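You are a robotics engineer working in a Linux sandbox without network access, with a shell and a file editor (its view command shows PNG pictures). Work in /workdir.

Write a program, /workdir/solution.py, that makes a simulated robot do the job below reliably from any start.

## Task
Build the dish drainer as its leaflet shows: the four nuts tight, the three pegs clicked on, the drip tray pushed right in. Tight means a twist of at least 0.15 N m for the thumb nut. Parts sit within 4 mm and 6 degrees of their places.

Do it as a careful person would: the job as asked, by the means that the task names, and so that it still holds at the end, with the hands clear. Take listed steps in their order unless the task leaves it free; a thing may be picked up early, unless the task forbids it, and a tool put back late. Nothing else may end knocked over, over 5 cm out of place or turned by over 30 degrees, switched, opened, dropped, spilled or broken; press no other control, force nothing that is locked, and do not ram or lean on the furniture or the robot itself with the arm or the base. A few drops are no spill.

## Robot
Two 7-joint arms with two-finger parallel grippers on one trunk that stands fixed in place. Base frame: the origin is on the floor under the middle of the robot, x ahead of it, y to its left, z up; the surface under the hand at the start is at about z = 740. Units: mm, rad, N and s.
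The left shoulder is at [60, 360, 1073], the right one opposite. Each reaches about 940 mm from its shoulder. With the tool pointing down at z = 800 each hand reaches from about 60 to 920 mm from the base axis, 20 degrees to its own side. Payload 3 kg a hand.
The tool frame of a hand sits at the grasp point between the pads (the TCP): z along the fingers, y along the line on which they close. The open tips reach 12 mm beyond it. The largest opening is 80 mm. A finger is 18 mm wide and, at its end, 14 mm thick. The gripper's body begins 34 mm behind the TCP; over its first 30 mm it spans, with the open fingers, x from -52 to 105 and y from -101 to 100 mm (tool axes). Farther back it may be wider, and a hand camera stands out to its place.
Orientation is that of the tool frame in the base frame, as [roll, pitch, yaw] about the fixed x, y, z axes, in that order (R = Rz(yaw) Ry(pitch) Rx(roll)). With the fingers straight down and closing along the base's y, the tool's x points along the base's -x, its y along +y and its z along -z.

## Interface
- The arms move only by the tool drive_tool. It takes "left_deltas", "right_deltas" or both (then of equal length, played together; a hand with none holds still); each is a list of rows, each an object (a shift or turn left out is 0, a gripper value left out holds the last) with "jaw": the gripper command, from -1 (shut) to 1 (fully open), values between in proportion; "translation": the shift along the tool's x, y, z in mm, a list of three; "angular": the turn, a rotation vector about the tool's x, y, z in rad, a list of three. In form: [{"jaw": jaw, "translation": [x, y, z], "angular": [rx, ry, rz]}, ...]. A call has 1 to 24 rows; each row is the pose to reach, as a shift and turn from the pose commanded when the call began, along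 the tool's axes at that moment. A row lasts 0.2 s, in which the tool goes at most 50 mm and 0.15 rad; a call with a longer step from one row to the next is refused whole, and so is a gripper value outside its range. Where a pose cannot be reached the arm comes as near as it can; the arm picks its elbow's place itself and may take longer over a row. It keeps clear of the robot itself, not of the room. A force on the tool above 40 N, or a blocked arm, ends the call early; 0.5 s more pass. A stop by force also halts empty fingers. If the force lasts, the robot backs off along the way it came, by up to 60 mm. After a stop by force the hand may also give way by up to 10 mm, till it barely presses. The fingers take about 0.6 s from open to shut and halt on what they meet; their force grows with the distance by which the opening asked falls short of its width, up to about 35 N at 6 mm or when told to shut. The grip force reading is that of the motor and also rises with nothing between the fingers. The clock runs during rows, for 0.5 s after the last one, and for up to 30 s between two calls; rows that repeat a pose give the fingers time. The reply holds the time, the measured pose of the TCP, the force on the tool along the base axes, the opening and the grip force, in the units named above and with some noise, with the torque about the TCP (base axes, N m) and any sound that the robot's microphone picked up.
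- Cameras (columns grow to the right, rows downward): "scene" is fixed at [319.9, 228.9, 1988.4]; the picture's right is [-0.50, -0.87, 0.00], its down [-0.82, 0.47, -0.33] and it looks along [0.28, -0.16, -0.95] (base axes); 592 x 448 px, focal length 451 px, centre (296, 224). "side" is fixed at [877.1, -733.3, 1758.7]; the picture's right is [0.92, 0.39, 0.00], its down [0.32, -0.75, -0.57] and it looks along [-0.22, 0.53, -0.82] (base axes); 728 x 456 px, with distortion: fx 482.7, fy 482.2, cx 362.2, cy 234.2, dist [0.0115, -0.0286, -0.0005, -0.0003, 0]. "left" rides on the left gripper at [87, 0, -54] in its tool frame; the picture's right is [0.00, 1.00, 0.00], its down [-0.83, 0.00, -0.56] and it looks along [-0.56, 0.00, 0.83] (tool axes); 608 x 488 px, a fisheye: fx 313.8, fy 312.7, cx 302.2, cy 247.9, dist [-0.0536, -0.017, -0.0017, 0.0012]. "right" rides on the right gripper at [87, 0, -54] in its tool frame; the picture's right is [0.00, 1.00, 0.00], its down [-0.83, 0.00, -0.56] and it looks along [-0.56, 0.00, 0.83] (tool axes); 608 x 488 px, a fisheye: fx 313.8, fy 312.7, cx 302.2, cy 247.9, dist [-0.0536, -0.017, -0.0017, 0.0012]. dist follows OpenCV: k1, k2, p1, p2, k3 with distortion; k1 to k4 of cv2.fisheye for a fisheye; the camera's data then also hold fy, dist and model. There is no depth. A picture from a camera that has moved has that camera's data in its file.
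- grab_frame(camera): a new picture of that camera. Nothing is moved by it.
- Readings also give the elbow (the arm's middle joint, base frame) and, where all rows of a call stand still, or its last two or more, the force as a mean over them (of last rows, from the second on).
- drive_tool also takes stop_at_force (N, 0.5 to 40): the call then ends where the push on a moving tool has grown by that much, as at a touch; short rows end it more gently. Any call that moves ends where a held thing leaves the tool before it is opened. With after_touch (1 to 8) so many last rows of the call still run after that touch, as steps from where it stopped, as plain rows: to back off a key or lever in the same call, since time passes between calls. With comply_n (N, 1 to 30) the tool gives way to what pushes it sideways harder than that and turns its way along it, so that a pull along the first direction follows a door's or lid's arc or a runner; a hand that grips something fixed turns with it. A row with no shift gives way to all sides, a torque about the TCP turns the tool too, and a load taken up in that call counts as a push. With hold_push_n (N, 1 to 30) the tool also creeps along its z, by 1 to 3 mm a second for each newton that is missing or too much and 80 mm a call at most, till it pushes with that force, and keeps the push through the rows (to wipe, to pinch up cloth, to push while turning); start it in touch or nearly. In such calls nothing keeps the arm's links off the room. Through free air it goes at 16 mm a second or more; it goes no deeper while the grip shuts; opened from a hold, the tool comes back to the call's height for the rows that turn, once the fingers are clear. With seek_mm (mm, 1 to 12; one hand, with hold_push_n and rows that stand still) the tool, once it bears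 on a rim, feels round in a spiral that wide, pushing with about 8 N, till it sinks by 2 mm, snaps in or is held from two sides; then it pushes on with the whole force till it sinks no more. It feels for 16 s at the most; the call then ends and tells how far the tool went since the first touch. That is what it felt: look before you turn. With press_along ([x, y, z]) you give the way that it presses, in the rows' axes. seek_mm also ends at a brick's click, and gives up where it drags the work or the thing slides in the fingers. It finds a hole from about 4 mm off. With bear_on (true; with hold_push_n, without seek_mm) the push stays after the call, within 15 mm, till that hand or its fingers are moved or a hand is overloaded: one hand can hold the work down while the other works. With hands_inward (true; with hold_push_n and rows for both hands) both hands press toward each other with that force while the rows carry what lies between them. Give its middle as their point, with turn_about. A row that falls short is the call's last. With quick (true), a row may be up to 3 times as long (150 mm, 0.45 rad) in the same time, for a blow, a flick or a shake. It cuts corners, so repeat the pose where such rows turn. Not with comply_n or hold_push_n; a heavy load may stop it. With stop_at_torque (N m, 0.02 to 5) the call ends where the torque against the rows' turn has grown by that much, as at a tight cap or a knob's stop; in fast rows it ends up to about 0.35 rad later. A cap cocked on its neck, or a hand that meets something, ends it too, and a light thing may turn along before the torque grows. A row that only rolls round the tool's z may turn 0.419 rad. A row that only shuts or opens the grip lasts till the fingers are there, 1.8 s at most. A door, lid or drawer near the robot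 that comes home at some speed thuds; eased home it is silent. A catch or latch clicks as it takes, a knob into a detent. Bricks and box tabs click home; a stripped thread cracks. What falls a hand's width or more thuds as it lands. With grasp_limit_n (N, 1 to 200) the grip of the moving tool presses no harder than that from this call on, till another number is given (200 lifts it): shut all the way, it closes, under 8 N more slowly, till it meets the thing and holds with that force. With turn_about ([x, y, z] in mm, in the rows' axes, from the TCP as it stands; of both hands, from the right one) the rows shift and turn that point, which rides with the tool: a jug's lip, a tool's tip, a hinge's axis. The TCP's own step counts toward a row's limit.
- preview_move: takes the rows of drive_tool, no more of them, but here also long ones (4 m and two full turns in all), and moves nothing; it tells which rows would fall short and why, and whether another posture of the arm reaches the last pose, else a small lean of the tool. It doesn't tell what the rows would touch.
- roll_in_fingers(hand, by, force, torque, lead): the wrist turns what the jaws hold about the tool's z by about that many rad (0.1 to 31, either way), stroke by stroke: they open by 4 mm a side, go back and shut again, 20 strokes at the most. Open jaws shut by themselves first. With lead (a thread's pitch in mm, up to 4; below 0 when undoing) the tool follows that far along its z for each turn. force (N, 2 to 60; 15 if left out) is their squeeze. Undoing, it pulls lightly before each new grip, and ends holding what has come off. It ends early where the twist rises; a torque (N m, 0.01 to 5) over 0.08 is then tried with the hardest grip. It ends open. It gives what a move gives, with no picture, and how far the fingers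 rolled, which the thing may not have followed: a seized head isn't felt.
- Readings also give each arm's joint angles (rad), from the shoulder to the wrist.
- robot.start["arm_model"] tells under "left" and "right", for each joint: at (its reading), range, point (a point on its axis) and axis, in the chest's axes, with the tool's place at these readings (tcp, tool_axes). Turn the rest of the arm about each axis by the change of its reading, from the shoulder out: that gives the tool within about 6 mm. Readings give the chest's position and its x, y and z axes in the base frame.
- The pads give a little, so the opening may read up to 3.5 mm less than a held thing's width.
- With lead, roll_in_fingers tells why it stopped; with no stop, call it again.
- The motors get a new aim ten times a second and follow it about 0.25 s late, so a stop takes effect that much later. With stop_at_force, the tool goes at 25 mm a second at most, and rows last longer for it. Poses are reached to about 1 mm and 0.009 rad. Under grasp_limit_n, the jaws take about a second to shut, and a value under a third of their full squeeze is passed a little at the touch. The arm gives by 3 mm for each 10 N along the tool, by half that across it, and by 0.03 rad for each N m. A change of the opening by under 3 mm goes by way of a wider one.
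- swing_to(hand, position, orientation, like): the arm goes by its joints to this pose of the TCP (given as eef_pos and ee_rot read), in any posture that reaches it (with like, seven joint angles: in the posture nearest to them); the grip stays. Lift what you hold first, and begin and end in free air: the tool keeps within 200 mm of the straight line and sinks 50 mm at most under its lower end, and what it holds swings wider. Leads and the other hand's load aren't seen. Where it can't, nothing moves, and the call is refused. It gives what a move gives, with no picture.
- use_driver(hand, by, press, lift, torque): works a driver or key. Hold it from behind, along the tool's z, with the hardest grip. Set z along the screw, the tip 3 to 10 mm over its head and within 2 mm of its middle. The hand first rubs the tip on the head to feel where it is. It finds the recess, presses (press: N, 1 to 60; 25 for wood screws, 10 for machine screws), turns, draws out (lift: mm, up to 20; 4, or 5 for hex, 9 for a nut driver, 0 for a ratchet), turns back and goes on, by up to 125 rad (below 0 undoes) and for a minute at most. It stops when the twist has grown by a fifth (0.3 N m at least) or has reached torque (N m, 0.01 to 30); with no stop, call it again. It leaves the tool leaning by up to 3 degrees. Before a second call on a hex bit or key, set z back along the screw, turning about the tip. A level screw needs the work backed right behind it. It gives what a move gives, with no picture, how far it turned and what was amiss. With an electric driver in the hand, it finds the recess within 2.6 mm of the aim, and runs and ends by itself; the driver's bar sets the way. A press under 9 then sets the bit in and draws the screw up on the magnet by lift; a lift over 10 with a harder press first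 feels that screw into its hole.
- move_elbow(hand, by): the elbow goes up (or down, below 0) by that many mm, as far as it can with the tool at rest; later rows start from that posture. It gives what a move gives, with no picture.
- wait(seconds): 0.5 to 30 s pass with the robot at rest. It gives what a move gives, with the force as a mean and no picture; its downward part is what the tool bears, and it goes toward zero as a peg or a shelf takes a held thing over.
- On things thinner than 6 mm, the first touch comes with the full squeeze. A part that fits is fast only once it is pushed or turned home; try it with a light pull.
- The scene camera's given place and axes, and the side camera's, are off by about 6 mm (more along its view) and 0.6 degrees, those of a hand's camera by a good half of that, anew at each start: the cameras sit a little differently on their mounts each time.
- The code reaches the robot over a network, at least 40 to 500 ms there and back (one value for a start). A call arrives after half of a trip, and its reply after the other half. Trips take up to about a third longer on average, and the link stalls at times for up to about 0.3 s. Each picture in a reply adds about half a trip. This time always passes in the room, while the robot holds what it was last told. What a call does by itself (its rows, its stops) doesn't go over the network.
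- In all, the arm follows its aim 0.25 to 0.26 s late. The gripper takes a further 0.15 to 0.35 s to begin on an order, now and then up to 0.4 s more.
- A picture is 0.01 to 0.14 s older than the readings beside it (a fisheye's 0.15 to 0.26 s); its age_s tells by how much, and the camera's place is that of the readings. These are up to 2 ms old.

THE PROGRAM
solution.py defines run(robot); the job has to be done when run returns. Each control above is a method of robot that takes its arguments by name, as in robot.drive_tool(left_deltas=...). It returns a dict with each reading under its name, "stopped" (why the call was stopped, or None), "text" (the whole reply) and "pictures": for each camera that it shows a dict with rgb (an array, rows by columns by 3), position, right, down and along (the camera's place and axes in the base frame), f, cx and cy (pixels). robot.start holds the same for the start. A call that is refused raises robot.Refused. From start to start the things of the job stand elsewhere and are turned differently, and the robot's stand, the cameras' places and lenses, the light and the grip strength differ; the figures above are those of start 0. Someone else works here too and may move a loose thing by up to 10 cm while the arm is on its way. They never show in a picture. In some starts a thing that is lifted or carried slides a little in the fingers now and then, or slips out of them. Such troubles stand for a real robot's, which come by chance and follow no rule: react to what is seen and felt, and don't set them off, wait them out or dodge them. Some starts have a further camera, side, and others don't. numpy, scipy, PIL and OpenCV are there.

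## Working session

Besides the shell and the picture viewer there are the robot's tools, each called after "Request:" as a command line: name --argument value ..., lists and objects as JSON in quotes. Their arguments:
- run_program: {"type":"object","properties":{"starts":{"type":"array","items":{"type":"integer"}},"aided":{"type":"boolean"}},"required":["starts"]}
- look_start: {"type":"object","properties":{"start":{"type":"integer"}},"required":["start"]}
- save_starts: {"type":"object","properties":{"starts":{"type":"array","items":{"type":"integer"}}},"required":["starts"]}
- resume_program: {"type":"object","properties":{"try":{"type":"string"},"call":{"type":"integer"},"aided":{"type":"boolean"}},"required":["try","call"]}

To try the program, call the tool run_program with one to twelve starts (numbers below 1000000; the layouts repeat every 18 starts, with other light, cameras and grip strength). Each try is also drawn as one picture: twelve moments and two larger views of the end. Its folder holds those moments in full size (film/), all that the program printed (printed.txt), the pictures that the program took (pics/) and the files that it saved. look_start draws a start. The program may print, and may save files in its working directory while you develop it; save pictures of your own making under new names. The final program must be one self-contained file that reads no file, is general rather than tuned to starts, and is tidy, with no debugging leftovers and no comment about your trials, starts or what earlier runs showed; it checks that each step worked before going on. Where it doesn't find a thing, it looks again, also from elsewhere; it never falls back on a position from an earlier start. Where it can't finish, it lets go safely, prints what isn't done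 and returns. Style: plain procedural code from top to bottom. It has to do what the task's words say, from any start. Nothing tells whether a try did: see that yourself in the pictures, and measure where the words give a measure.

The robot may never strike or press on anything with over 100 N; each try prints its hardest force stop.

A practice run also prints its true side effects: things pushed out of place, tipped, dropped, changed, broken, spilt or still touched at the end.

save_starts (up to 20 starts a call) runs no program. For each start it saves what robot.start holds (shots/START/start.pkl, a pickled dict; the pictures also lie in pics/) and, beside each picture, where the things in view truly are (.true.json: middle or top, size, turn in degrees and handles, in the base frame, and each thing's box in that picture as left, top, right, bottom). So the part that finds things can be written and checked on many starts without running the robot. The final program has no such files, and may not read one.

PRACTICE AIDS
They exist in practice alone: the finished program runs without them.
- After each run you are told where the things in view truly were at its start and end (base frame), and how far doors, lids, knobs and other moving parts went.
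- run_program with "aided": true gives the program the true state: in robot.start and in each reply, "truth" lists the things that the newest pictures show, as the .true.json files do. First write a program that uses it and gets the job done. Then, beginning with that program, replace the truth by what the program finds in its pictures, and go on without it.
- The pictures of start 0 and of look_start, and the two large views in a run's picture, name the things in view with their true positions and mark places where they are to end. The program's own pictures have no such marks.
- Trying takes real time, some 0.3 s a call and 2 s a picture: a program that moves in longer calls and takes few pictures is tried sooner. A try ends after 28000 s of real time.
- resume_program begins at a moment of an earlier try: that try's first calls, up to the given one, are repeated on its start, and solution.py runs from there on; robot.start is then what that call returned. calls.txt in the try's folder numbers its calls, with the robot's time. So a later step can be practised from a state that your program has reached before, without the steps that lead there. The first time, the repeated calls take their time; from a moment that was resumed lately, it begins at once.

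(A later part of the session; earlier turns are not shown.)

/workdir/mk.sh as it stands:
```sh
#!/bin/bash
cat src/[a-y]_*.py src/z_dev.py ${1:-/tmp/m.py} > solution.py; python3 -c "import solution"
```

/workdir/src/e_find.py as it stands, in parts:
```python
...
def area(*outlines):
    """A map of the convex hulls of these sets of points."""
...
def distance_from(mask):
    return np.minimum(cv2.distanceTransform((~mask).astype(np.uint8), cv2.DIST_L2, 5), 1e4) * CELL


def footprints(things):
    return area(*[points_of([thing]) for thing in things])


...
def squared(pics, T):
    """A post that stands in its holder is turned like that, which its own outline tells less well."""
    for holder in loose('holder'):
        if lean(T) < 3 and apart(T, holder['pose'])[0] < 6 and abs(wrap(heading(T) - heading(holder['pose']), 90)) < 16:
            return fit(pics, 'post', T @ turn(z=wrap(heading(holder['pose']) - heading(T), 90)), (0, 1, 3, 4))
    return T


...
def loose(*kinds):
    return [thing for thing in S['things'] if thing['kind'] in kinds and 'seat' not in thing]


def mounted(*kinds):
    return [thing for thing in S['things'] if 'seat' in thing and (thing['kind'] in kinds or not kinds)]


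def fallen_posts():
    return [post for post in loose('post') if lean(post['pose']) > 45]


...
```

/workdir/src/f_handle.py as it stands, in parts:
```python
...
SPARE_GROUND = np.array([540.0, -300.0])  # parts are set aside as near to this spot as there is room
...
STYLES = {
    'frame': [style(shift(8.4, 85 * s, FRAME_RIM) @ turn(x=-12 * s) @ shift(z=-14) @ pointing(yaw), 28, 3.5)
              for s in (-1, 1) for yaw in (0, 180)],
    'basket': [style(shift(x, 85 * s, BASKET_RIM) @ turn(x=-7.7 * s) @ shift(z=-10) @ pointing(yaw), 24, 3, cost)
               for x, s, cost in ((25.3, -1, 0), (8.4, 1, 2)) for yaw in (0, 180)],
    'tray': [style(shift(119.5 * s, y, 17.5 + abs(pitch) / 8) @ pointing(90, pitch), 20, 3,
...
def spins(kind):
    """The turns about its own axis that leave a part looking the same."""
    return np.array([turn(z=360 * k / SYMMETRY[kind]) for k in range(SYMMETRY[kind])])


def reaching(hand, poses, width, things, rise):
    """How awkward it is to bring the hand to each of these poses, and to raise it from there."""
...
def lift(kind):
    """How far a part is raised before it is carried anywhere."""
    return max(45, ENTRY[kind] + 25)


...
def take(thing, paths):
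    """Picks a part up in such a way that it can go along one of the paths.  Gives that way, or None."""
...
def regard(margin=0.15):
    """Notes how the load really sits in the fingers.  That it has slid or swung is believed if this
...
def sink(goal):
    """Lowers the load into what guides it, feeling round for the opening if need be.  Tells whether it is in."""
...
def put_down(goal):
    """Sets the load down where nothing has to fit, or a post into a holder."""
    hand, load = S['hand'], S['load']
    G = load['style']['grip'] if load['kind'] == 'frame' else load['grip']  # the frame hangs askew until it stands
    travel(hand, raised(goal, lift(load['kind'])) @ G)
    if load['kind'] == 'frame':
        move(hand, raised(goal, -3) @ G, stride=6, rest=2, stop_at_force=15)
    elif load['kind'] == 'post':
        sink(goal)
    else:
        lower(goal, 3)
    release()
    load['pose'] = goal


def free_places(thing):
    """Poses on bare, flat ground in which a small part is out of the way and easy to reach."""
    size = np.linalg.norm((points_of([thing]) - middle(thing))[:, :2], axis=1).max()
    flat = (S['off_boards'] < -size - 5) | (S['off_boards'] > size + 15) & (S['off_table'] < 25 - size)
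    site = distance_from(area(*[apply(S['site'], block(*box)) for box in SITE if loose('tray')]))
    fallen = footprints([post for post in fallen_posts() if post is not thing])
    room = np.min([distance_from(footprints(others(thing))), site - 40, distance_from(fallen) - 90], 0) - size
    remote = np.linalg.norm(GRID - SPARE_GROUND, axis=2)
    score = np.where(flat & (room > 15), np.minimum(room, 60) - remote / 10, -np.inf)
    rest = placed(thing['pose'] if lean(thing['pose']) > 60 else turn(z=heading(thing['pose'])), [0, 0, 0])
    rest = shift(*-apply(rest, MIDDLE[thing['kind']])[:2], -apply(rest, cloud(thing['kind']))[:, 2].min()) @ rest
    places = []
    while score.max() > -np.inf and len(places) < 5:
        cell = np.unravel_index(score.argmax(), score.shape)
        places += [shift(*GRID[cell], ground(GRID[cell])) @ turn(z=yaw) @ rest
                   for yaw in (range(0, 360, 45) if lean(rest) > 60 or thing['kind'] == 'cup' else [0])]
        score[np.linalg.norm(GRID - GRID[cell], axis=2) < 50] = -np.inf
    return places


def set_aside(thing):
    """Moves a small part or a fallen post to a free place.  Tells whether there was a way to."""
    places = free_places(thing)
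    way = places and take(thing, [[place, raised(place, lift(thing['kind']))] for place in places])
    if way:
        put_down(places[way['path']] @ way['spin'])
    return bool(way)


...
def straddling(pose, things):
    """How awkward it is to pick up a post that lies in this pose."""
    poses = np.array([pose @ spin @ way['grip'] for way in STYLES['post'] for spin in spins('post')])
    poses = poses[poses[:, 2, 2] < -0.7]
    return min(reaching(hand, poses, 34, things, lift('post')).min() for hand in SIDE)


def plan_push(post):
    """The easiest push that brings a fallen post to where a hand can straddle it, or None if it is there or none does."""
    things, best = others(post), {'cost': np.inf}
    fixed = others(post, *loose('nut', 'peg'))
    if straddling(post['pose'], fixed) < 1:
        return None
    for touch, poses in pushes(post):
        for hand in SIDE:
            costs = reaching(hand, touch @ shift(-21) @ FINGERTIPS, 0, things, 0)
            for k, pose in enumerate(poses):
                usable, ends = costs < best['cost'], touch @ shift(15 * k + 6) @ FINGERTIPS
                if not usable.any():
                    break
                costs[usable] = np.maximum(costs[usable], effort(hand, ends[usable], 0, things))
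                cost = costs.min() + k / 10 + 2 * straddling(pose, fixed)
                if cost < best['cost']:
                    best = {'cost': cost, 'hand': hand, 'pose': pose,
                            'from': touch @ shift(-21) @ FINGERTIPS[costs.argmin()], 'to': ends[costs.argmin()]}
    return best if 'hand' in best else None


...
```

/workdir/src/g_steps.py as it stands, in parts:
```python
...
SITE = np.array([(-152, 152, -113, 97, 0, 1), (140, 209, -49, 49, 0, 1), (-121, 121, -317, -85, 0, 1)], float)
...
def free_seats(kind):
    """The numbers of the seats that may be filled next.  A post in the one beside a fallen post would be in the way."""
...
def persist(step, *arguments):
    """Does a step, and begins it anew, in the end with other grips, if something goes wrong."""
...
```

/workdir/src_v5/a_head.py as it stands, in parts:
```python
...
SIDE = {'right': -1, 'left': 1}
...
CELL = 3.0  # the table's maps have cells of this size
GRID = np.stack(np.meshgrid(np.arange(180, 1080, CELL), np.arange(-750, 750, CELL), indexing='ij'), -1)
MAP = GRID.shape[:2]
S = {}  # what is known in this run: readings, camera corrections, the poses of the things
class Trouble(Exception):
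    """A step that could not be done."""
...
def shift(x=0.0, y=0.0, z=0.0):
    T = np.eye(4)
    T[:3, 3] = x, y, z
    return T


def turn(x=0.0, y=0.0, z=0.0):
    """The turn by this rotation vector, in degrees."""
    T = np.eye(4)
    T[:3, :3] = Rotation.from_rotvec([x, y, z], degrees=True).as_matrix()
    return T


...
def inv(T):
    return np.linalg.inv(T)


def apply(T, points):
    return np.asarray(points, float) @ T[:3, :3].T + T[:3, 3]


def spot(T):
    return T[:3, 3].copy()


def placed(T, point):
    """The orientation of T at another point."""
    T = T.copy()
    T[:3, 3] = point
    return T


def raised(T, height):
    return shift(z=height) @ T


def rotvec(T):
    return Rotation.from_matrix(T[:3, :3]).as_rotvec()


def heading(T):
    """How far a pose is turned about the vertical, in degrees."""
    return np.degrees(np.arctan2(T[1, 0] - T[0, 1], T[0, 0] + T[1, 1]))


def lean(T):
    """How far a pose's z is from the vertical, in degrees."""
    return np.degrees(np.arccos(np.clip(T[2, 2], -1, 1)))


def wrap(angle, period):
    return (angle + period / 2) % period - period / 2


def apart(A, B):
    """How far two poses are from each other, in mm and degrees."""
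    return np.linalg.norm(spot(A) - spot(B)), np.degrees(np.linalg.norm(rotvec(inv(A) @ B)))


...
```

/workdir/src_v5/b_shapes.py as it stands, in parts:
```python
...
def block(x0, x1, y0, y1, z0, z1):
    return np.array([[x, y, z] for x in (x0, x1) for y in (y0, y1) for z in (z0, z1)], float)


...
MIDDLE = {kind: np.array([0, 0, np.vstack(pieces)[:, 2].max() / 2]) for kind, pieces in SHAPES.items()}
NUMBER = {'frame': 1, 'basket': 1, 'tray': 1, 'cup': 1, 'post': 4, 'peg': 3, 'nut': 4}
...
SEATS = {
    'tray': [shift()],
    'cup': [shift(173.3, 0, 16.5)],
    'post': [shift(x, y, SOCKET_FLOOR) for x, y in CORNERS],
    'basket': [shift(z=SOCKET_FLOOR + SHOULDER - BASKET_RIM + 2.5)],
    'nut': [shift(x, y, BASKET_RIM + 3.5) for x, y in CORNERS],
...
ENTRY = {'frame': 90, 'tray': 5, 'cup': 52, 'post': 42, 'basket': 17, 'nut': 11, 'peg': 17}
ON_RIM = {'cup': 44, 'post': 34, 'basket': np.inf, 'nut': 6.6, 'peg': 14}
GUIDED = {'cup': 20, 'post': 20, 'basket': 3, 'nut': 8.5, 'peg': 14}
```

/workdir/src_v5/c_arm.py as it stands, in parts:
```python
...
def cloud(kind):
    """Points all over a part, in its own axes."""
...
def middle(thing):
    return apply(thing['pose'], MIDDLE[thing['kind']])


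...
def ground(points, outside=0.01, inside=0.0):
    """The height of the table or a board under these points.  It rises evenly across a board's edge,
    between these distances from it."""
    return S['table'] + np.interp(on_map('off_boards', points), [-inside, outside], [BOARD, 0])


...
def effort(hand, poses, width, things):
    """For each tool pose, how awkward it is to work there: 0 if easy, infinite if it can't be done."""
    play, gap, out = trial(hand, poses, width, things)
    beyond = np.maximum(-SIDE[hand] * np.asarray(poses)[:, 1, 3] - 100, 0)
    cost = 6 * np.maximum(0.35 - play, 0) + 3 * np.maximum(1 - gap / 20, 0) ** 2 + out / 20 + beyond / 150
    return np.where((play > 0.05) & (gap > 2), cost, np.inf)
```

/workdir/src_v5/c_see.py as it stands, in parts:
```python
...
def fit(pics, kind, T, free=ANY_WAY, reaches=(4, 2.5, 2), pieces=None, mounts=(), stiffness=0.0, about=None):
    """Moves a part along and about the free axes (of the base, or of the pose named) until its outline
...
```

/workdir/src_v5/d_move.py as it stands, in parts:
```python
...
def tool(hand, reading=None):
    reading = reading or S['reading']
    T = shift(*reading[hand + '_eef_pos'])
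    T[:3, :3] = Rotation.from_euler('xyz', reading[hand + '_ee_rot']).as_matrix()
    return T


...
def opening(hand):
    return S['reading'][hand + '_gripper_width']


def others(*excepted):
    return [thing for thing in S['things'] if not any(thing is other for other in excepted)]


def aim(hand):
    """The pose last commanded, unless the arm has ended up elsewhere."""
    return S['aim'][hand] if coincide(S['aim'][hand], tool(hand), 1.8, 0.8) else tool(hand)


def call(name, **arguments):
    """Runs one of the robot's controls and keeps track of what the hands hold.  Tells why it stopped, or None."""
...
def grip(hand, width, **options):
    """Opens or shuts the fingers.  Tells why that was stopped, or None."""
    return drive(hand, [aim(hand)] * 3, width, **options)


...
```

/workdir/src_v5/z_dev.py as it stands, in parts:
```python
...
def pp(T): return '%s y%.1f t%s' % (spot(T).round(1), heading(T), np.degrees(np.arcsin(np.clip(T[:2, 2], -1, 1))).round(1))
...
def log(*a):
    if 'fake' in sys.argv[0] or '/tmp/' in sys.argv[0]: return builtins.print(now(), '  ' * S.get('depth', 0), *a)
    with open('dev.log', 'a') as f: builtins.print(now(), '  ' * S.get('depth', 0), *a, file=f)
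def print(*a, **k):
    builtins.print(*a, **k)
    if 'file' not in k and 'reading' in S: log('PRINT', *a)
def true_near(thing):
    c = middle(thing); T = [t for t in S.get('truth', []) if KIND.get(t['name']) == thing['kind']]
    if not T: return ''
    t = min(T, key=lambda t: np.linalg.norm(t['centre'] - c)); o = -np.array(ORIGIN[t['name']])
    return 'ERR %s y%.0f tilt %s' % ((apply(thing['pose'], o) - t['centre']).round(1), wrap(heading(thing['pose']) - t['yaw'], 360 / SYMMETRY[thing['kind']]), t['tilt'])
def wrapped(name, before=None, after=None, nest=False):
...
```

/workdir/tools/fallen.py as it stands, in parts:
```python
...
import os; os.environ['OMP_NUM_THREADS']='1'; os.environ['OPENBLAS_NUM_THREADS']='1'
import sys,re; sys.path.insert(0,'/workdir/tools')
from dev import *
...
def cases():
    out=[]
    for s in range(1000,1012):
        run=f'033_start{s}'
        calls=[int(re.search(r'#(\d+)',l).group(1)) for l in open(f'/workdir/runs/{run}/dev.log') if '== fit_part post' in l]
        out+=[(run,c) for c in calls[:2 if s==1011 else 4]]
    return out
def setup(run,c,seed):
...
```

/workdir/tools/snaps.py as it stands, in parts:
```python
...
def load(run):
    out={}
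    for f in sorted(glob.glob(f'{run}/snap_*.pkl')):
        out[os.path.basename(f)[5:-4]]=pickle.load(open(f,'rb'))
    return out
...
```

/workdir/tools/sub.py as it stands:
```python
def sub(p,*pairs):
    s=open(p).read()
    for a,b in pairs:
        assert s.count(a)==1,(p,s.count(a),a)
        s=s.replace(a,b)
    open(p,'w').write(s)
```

View /workdir/view/fallen.png

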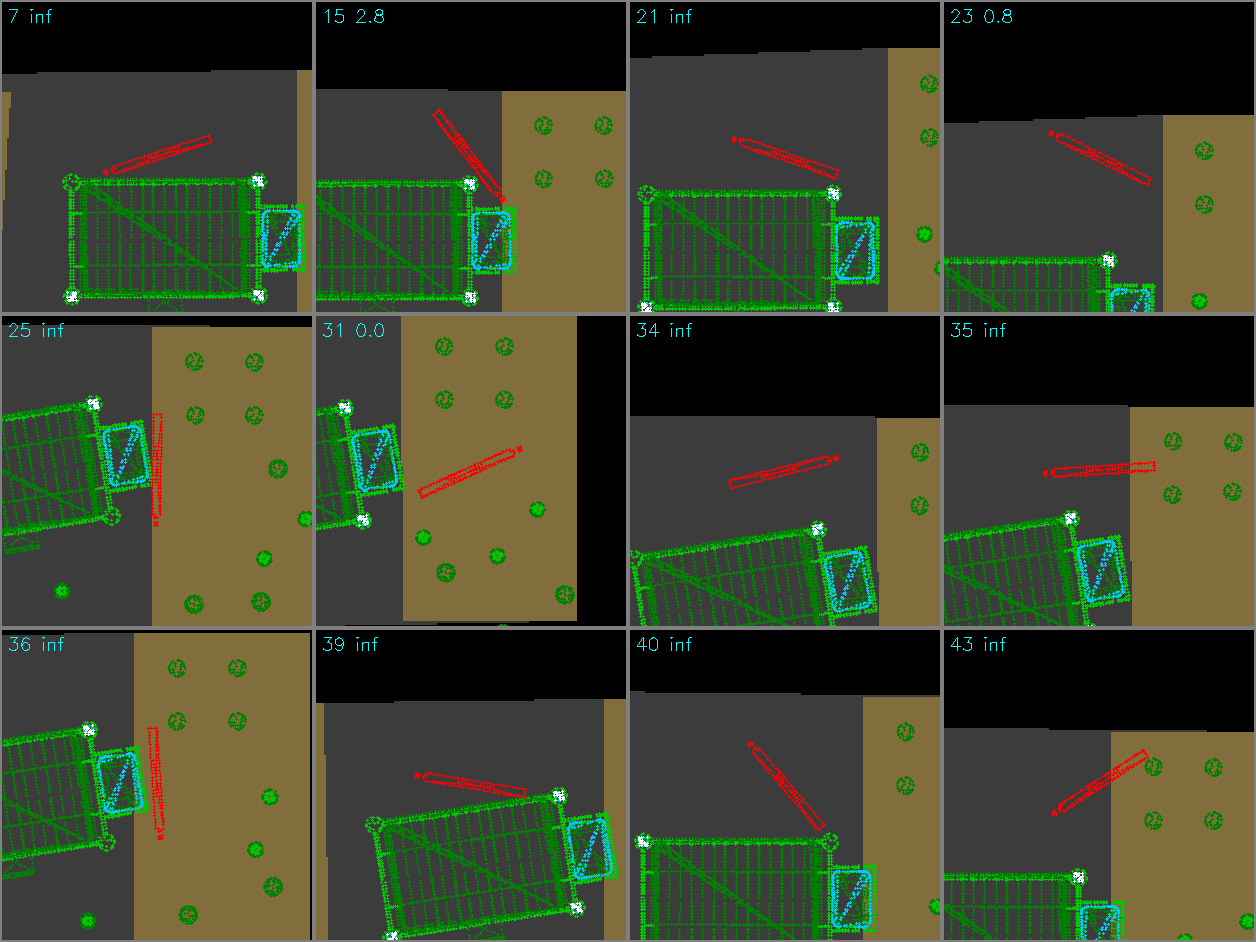

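```bash
cd /workdir && python3 - <<'E'
import sys; sys.path.insert(0,'/workdir/tools')
from sub import sub
p='/workdir/src/f_handle.py'
sub(p,("GRID[cell], axis=2) < 50] = -np.inf\n    return places","GRID[cell], axis=2) < size + 35] = -np.inf\n    return places"),
('''    """Moves a small part or a fallen post to a free place.  Tells whether there was a way to."""
    places = free_places(thing)
    way = places and take(thing, [[place, raised(place, lift(thing['kind']))] for place in places])
    if way:
        put_down(places[way['path']] @ way['spin'])
    return bool(way)
''','''    """Moves a small part to a free place, or a fallen post, if it can, into a holder.  Tells whether there was a way to."""
    for places in (empty_holders() * (thing['kind'] == 'post'), free_places(thing)):
        way = places and take(thing, [[place, raised(place, lift(thing['kind']))] for place in places])
        if way:
            put_down(places[way['path']] @ way['spin'])
            return True
    return False
'''),
("""def set_aside(""",'''def empty_holders():
    return [holder['pose'] for holder in loose('holder')
            if all(apart(holder['pose'], post['pose'])[0] > 20 for post in loose('post'))]


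def set_aside('''),
("""    elif load['kind'] == 'post':
        sink(goal)
""","""    elif load['kind'] == 'post' and lean(goal) < 45:
        regard()
        sink(goal)
"""),
("""    if straddling(post['pose'], fixed) < 1:
        return None
""","""    wanted = straddling(post['pose'], fixed) - 0.8
"""),
("""                cost = costs.min() + k / 10 + 2 * straddling(pose, fixed)
                if cost < best['cost']:
""","""                ease = straddling(pose, fixed)
                cost = costs.min() + k / 10 + 3 * ease
                if ease < wanted and cost < best['cost']:
"""),
)
sub('/workdir/src/b_shapes.py',("'post': 34,","'post': 25,"))
sub('/workdir/src/e_find.py',("""            return fit(pics, 'post', T @ turn(z=wrap(heading(holder['pose']) - heading(T), 90)), (0, 1, 3, 4))
""","""            T = fit(pics, 'post', T @ turn(z=wrap(heading(holder['pose']) - heading(T), 90)), (0, 1, 3, 4))
            holder['pose'] = placed(holder['pose'], spot(T))
"""),
('''"""A post that stands in its holder is turned like that, which its own outline tells less well."""''',
 '''"""A post that stands in its holder is turned like that, which its own outline tells less well, and marks its place."""'''))
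E
./mk.sh /tmp/m0.py; timeout 570 python3 tools/fallen.py 0 1 3 5 8 15 23 26 31 25 36
```

```text
('033_start1000', 332, 3) ['aside post', 'OK'] 5 [ 683. -202.  754.]
('033_start1000', 272, 1) ['aside post', 'OK'] 7 [ 666. -182.  754.]
('033_start1002', 210, 8) ['aside post', 'OK'] 7 [ 614. -283.  754.]
('033_start1001', 273, 5) ['aside peg', 'mount', 'OK'] 25 [ 674. -373.  754.]
('033_start1005', 309, 23) ['aside post', 'aside post', 'aside post', 'aside post', 'aside post', 'FAIL'] 21 [724. -33. 747.]
('033_start1003', 286, 15) ['rake 7 mm 8 deg', 'rake 7 mm 5 deg', 'rake 4 mm 8 deg', 'FAIL'] 58 [661. -72. 751.]
('033_start1006', 287, 25) ['aside peg', 'aside peg', 'mount', 'mount', 'FAIL'] 52 [ 607. -289.  754.]
('033_start1007', 321, 31) ['aside post', 'aside post', 'OK'] 12 [ 750. -137.  750.]
('033_start1006', 319, 26) ['aside peg', 'aside nut', 'aside peg', 'mount', 'rake 60 mm 0 deg', 'aside post', 'aside post', 'OK'] 66 [ 667. -330.  754.]
('033_start1009', 191, 36) ['aside peg', 'aside peg', 'aside peg', 'aside peg', 'aside peg', 'FAIL'] 55 [ 595. -214.  755.]
ok 6 of 10 with rake 1
```

```bash
cd /workdir && cat > /tmp/t23.py <<'E'
import sys; sys.path.insert(0,'/workdir/tools')
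from fallen import *
C=cases()
def last(k):
    setup(*C[k],k); S['things']=pickle.load(open('/tmp/fallen_%d.pkl'%k,'rb')); S['frame']=[t for t in S['things'] if t['kind']=='frame'][0]; return fallen_posts()[0]
for k in (23,15):
    post=last(k); print(k,pp(post['pose']),middle(post),straddling(post['pose'],others(post)))
    H=empty_holders(); P=free_places(post); print([spot(h).round() for h in H],[middle(dict(post,pose=p)).round() for p in P[::8]])
    for way in STYLES['post']:
        for hand in SIDE:
            c=reaching(hand,post['pose']@spins('post')@way['reach'],way['wide'],others(post),lift('post'))
            if np.isfinite(c).any():
                f=lambda Q: effort(hand,np.array([T@s@way['grip'] for T in Q for s in spins('post')]),way['wide'],others(post)).min().round(1)
                print(hand,spot(way['grip']).round(),round(180-lean(way['grip'])),c.min().round(1),'holder',f(H),'places',f(P),'seats',f(S['frame']['pose']@np.array(SEATS['post'])[free_seats('post')]))
    print([middle(dict(post,pose=p)).round() for p in P[::8]])
E
python3 /tmp/t23.py
```

```text
23 [ 772.8 -161.7  746.7] y63.5 t[26.5 63.5] [810.   -87.   746.74] 0.75
[array([ 818., -335.,  749.]), array([ 739., -245.,  749.]), array([ 819., -245.,  749.]), array([ 738., -337.,  749.])] [array([810., -87., 747.])]
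right [-8.  0. 60.] 90 2.7 holder inf places 2.7 seats inf
right [-8.  0. 30.] 90 0.9 holder inf places 0.9 seats inf
right [-8.  0. 12.] 90 0.8 holder inf places 0.8 seats inf
right [10.  0. 11.] 110 1.8 holder inf places 1.8 seats inf
[array([810., -87., 747.])]
15 [739.3 -32.7 746.2] y-140.2 t[-50.1 -39.7] [675.25 -86.01 751.26] 3.0801309689540117
[array([ 639., -285.,  748.]), array([ 719., -195.,  748.]), array([ 639., -195.,  748.]), array([ 719., -285.,  748.])] [array([ 525., -264.,  759.])]
left [-8.  0. 12.] 90 3.1 holder inf places inf seats inf
[array([ 525., -264.,  759.])]
```

```bash
cd /workdir && python3 - <<'E'
p='/workdir/src/f_handle.py'; s=open(p).read()
a=s.index('def free_places(thing'); b=s.index('def empty_holders(')
new='''def least_under(values, points):
    """For each cell of a map, its least value under these points when they are shifted there."""
    kernel = np.zeros((71, 71), np.uint8)
    kernel[tuple(np.round(points[:, :2] / CELL).astype(int).T + 35)] = 1
    return cv2.erode(np.float32(values), kernel)


def free_places(thing):
    """Poses on bare, flat ground in which a small part is out of the way and easy to reach."""
    kind, places = thing['kind'], []
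    site = area(*[apply(S['site'], block(*box)) for box in SITE if loose('tray')])
    fallen = footprints([post for post in fallen_posts() if post is not thing])
    room = np.min([distance_from(footprints(others(thing))), distance_from(site) - 40, distance_from(fallen) - 90], 0)
    levels = S['off_boards'] < -5, (S['off_boards'] > 15) & (S['off_table'] < 15)
    rest = placed(thing['pose'] if lean(thing['pose']) > 60 else turn(z=heading(thing['pose'])), [0, 0, 0])
    rest = shift(*-apply(rest, MIDDLE[kind])[:2], -apply(rest, cloud(kind))[:, 2].min()) @ rest
    for yaw in range(0, 360, 45 if lean(rest) > 60 or kind == 'cup' else 360):
        points = apply(turn(z=yaw) @ rest, cloud(kind))
        flat, gap = np.any([least_under(level, points) for level in levels], 0), least_under(room, points)
        score = np.where(flat & (gap > 25), np.minimum(gap, 60) - np.linalg.norm(GRID - SPARE_GROUND, axis=2) / 10, -np.inf)
        for _ in range(5):
            if score.max() > -np.inf:
                xy = GRID[np.unravel_index(score.argmax(), MAP)]
                places.append(shift(*xy, ground(xy)) @ turn(z=yaw) @ rest)
                score[np.linalg.norm(GRID - xy, axis=2) < np.abs(points[:, :2]).max() + 40] = -np.inf
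    return places


'''
open(p,'w').write(s[:a]+new+s[b:])
E
./mk.sh /tmp/m0.py; timeout 570 python3 tools/fallen.py 0 0 1 15 23 26 31 36 19
```

```text
('033_start1000', 272, 1) ['aside post', 'OK'] 8 [ 666. -182.  754.]
('033_start1003', 286, 15) ['rake 7 mm 8 deg', 'aside post', 'OK'] 18 [661. -72. 751.]
('033_start1000', 245, 0) ['aside peg', 'aside post', 'OK'] 36 [ 544. -112.  750.]
('033_start1005', 309, 23) ['aside post', 'aside post', 'OK'] 11 [724. -33. 747.]
('033_start1004', 308, 19) ['aside peg', 'rake 44 mm 0 deg', 'aside post', 'OK'] 24 [ 571. -322.  754.]
('033_start1007', 321, 31) ['aside post', 'OK'] 7 [ 750. -137.  750.]
('033_start1006', 319, 26) ['aside peg', 'aside nut', 'aside peg', 'mount', 'rake 60 mm 0 deg', 'aside post', 'aside post', 'OK'] 70 [ 667. -330.  754.]
('033_start1009', 191, 36) ['aside peg', 'aside peg', 'mount', 'mount', 'mount', 'FAIL'] 63 [ 595. -214.  755.]
ok 7 of 8 with rake 3
```

```bash
cd /workdir && cat > tools/hook_slip.py <<'E'


_drive = drive
def drive(hand, poses, width=None, **options):
    load = S['load']
    if 'rng' not in S:
        S['rng'] = np.random.default_rng(int(1000 * abs(S['robot'].start['left_eef_pos'][0] + S['robot'].start['right_eef_pos'][1])))
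        k = S['rng'].permutation(4)[:2]
        S['drops'] = DROPS(k)
    key = load and (load['kind'], len(mounted(load['kind'])))
    if key in S['drops'] and 'travel' in [f.name for f in traceback.extract_stack()[-3:]] and 'hover' in [f.name for f in traceback.extract_stack()]:
        S['drops'].remove(key)
        far = np.array([np.linalg.norm((spot(T) - spot(poses[0]))[:2]) for T in poses])
        n = int(np.searchsorted(np.maximum.accumulate(far), S['rng'].uniform(0, 0.7) ** 1.3 * far.max()))
        n = min(n, len(poses) - 3)
        start = aim(hand)
        rows = [{'translation': spot(inv(start) @ T).tolist(), 'angular': rotvec(inv(start) @ T).tolist()} for T in poses[:n + 3]]
        for row in rows[n:]: row['jaw'] = min(1.0, (opening(hand) + 30) / 40 - 1)
        call('drive_tool', **{hand + '_deltas': rows}); S['aim'][hand] = tool(hand)
        log('TEST DROP', key, pp(load['pose']))
        grip(hand, 0)
        log('TEST: still something in the fingers')
        raise Trouble('TEST')
    return _drive(hand, poses, width, **options)
def DROPS(k):
    return [('post', k[0]), ('post', k[1]), ('nut', 0), ('peg', 0)] + [('basket', 0)] * int(k[0] % 2)
wrapped('rake', lambda t: log('rake?'), lambda r, t: log('raked', r, pp(t['pose'])), nest=True)
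def _found(r, t):
    log('again', t['kind'], pp(t['pose']), true_near(t))
wrapped('find_again', None, _found)
def build():
    try:
        persist(survey); persist(place_frame); persist(fit_tray)
        for kind in ('cup', 'post', 'basket'):
            for _ in range(NUMBER[kind]):
                persist(fit_part, kind)
        persist(fit_nut); persist(fit_peg); persist(park)
    except Exception:
        log(traceback.format_exc()); raise
E
./mk.sh tools/hook_slip.py && awk 'length>120{print FILENAME": "FNR}' src/[a-y]_*.py
```

```text
src/e_find.py: 319
src/f_handle.py: 42
src/f_handle.py: 80
src/f_handle.py: 233
src/f_handle.py: 248
src/f_handle.py: 263
src/f_handle.py: 271
src/f_handle.py: 285
src/f_handle.py: 320
```

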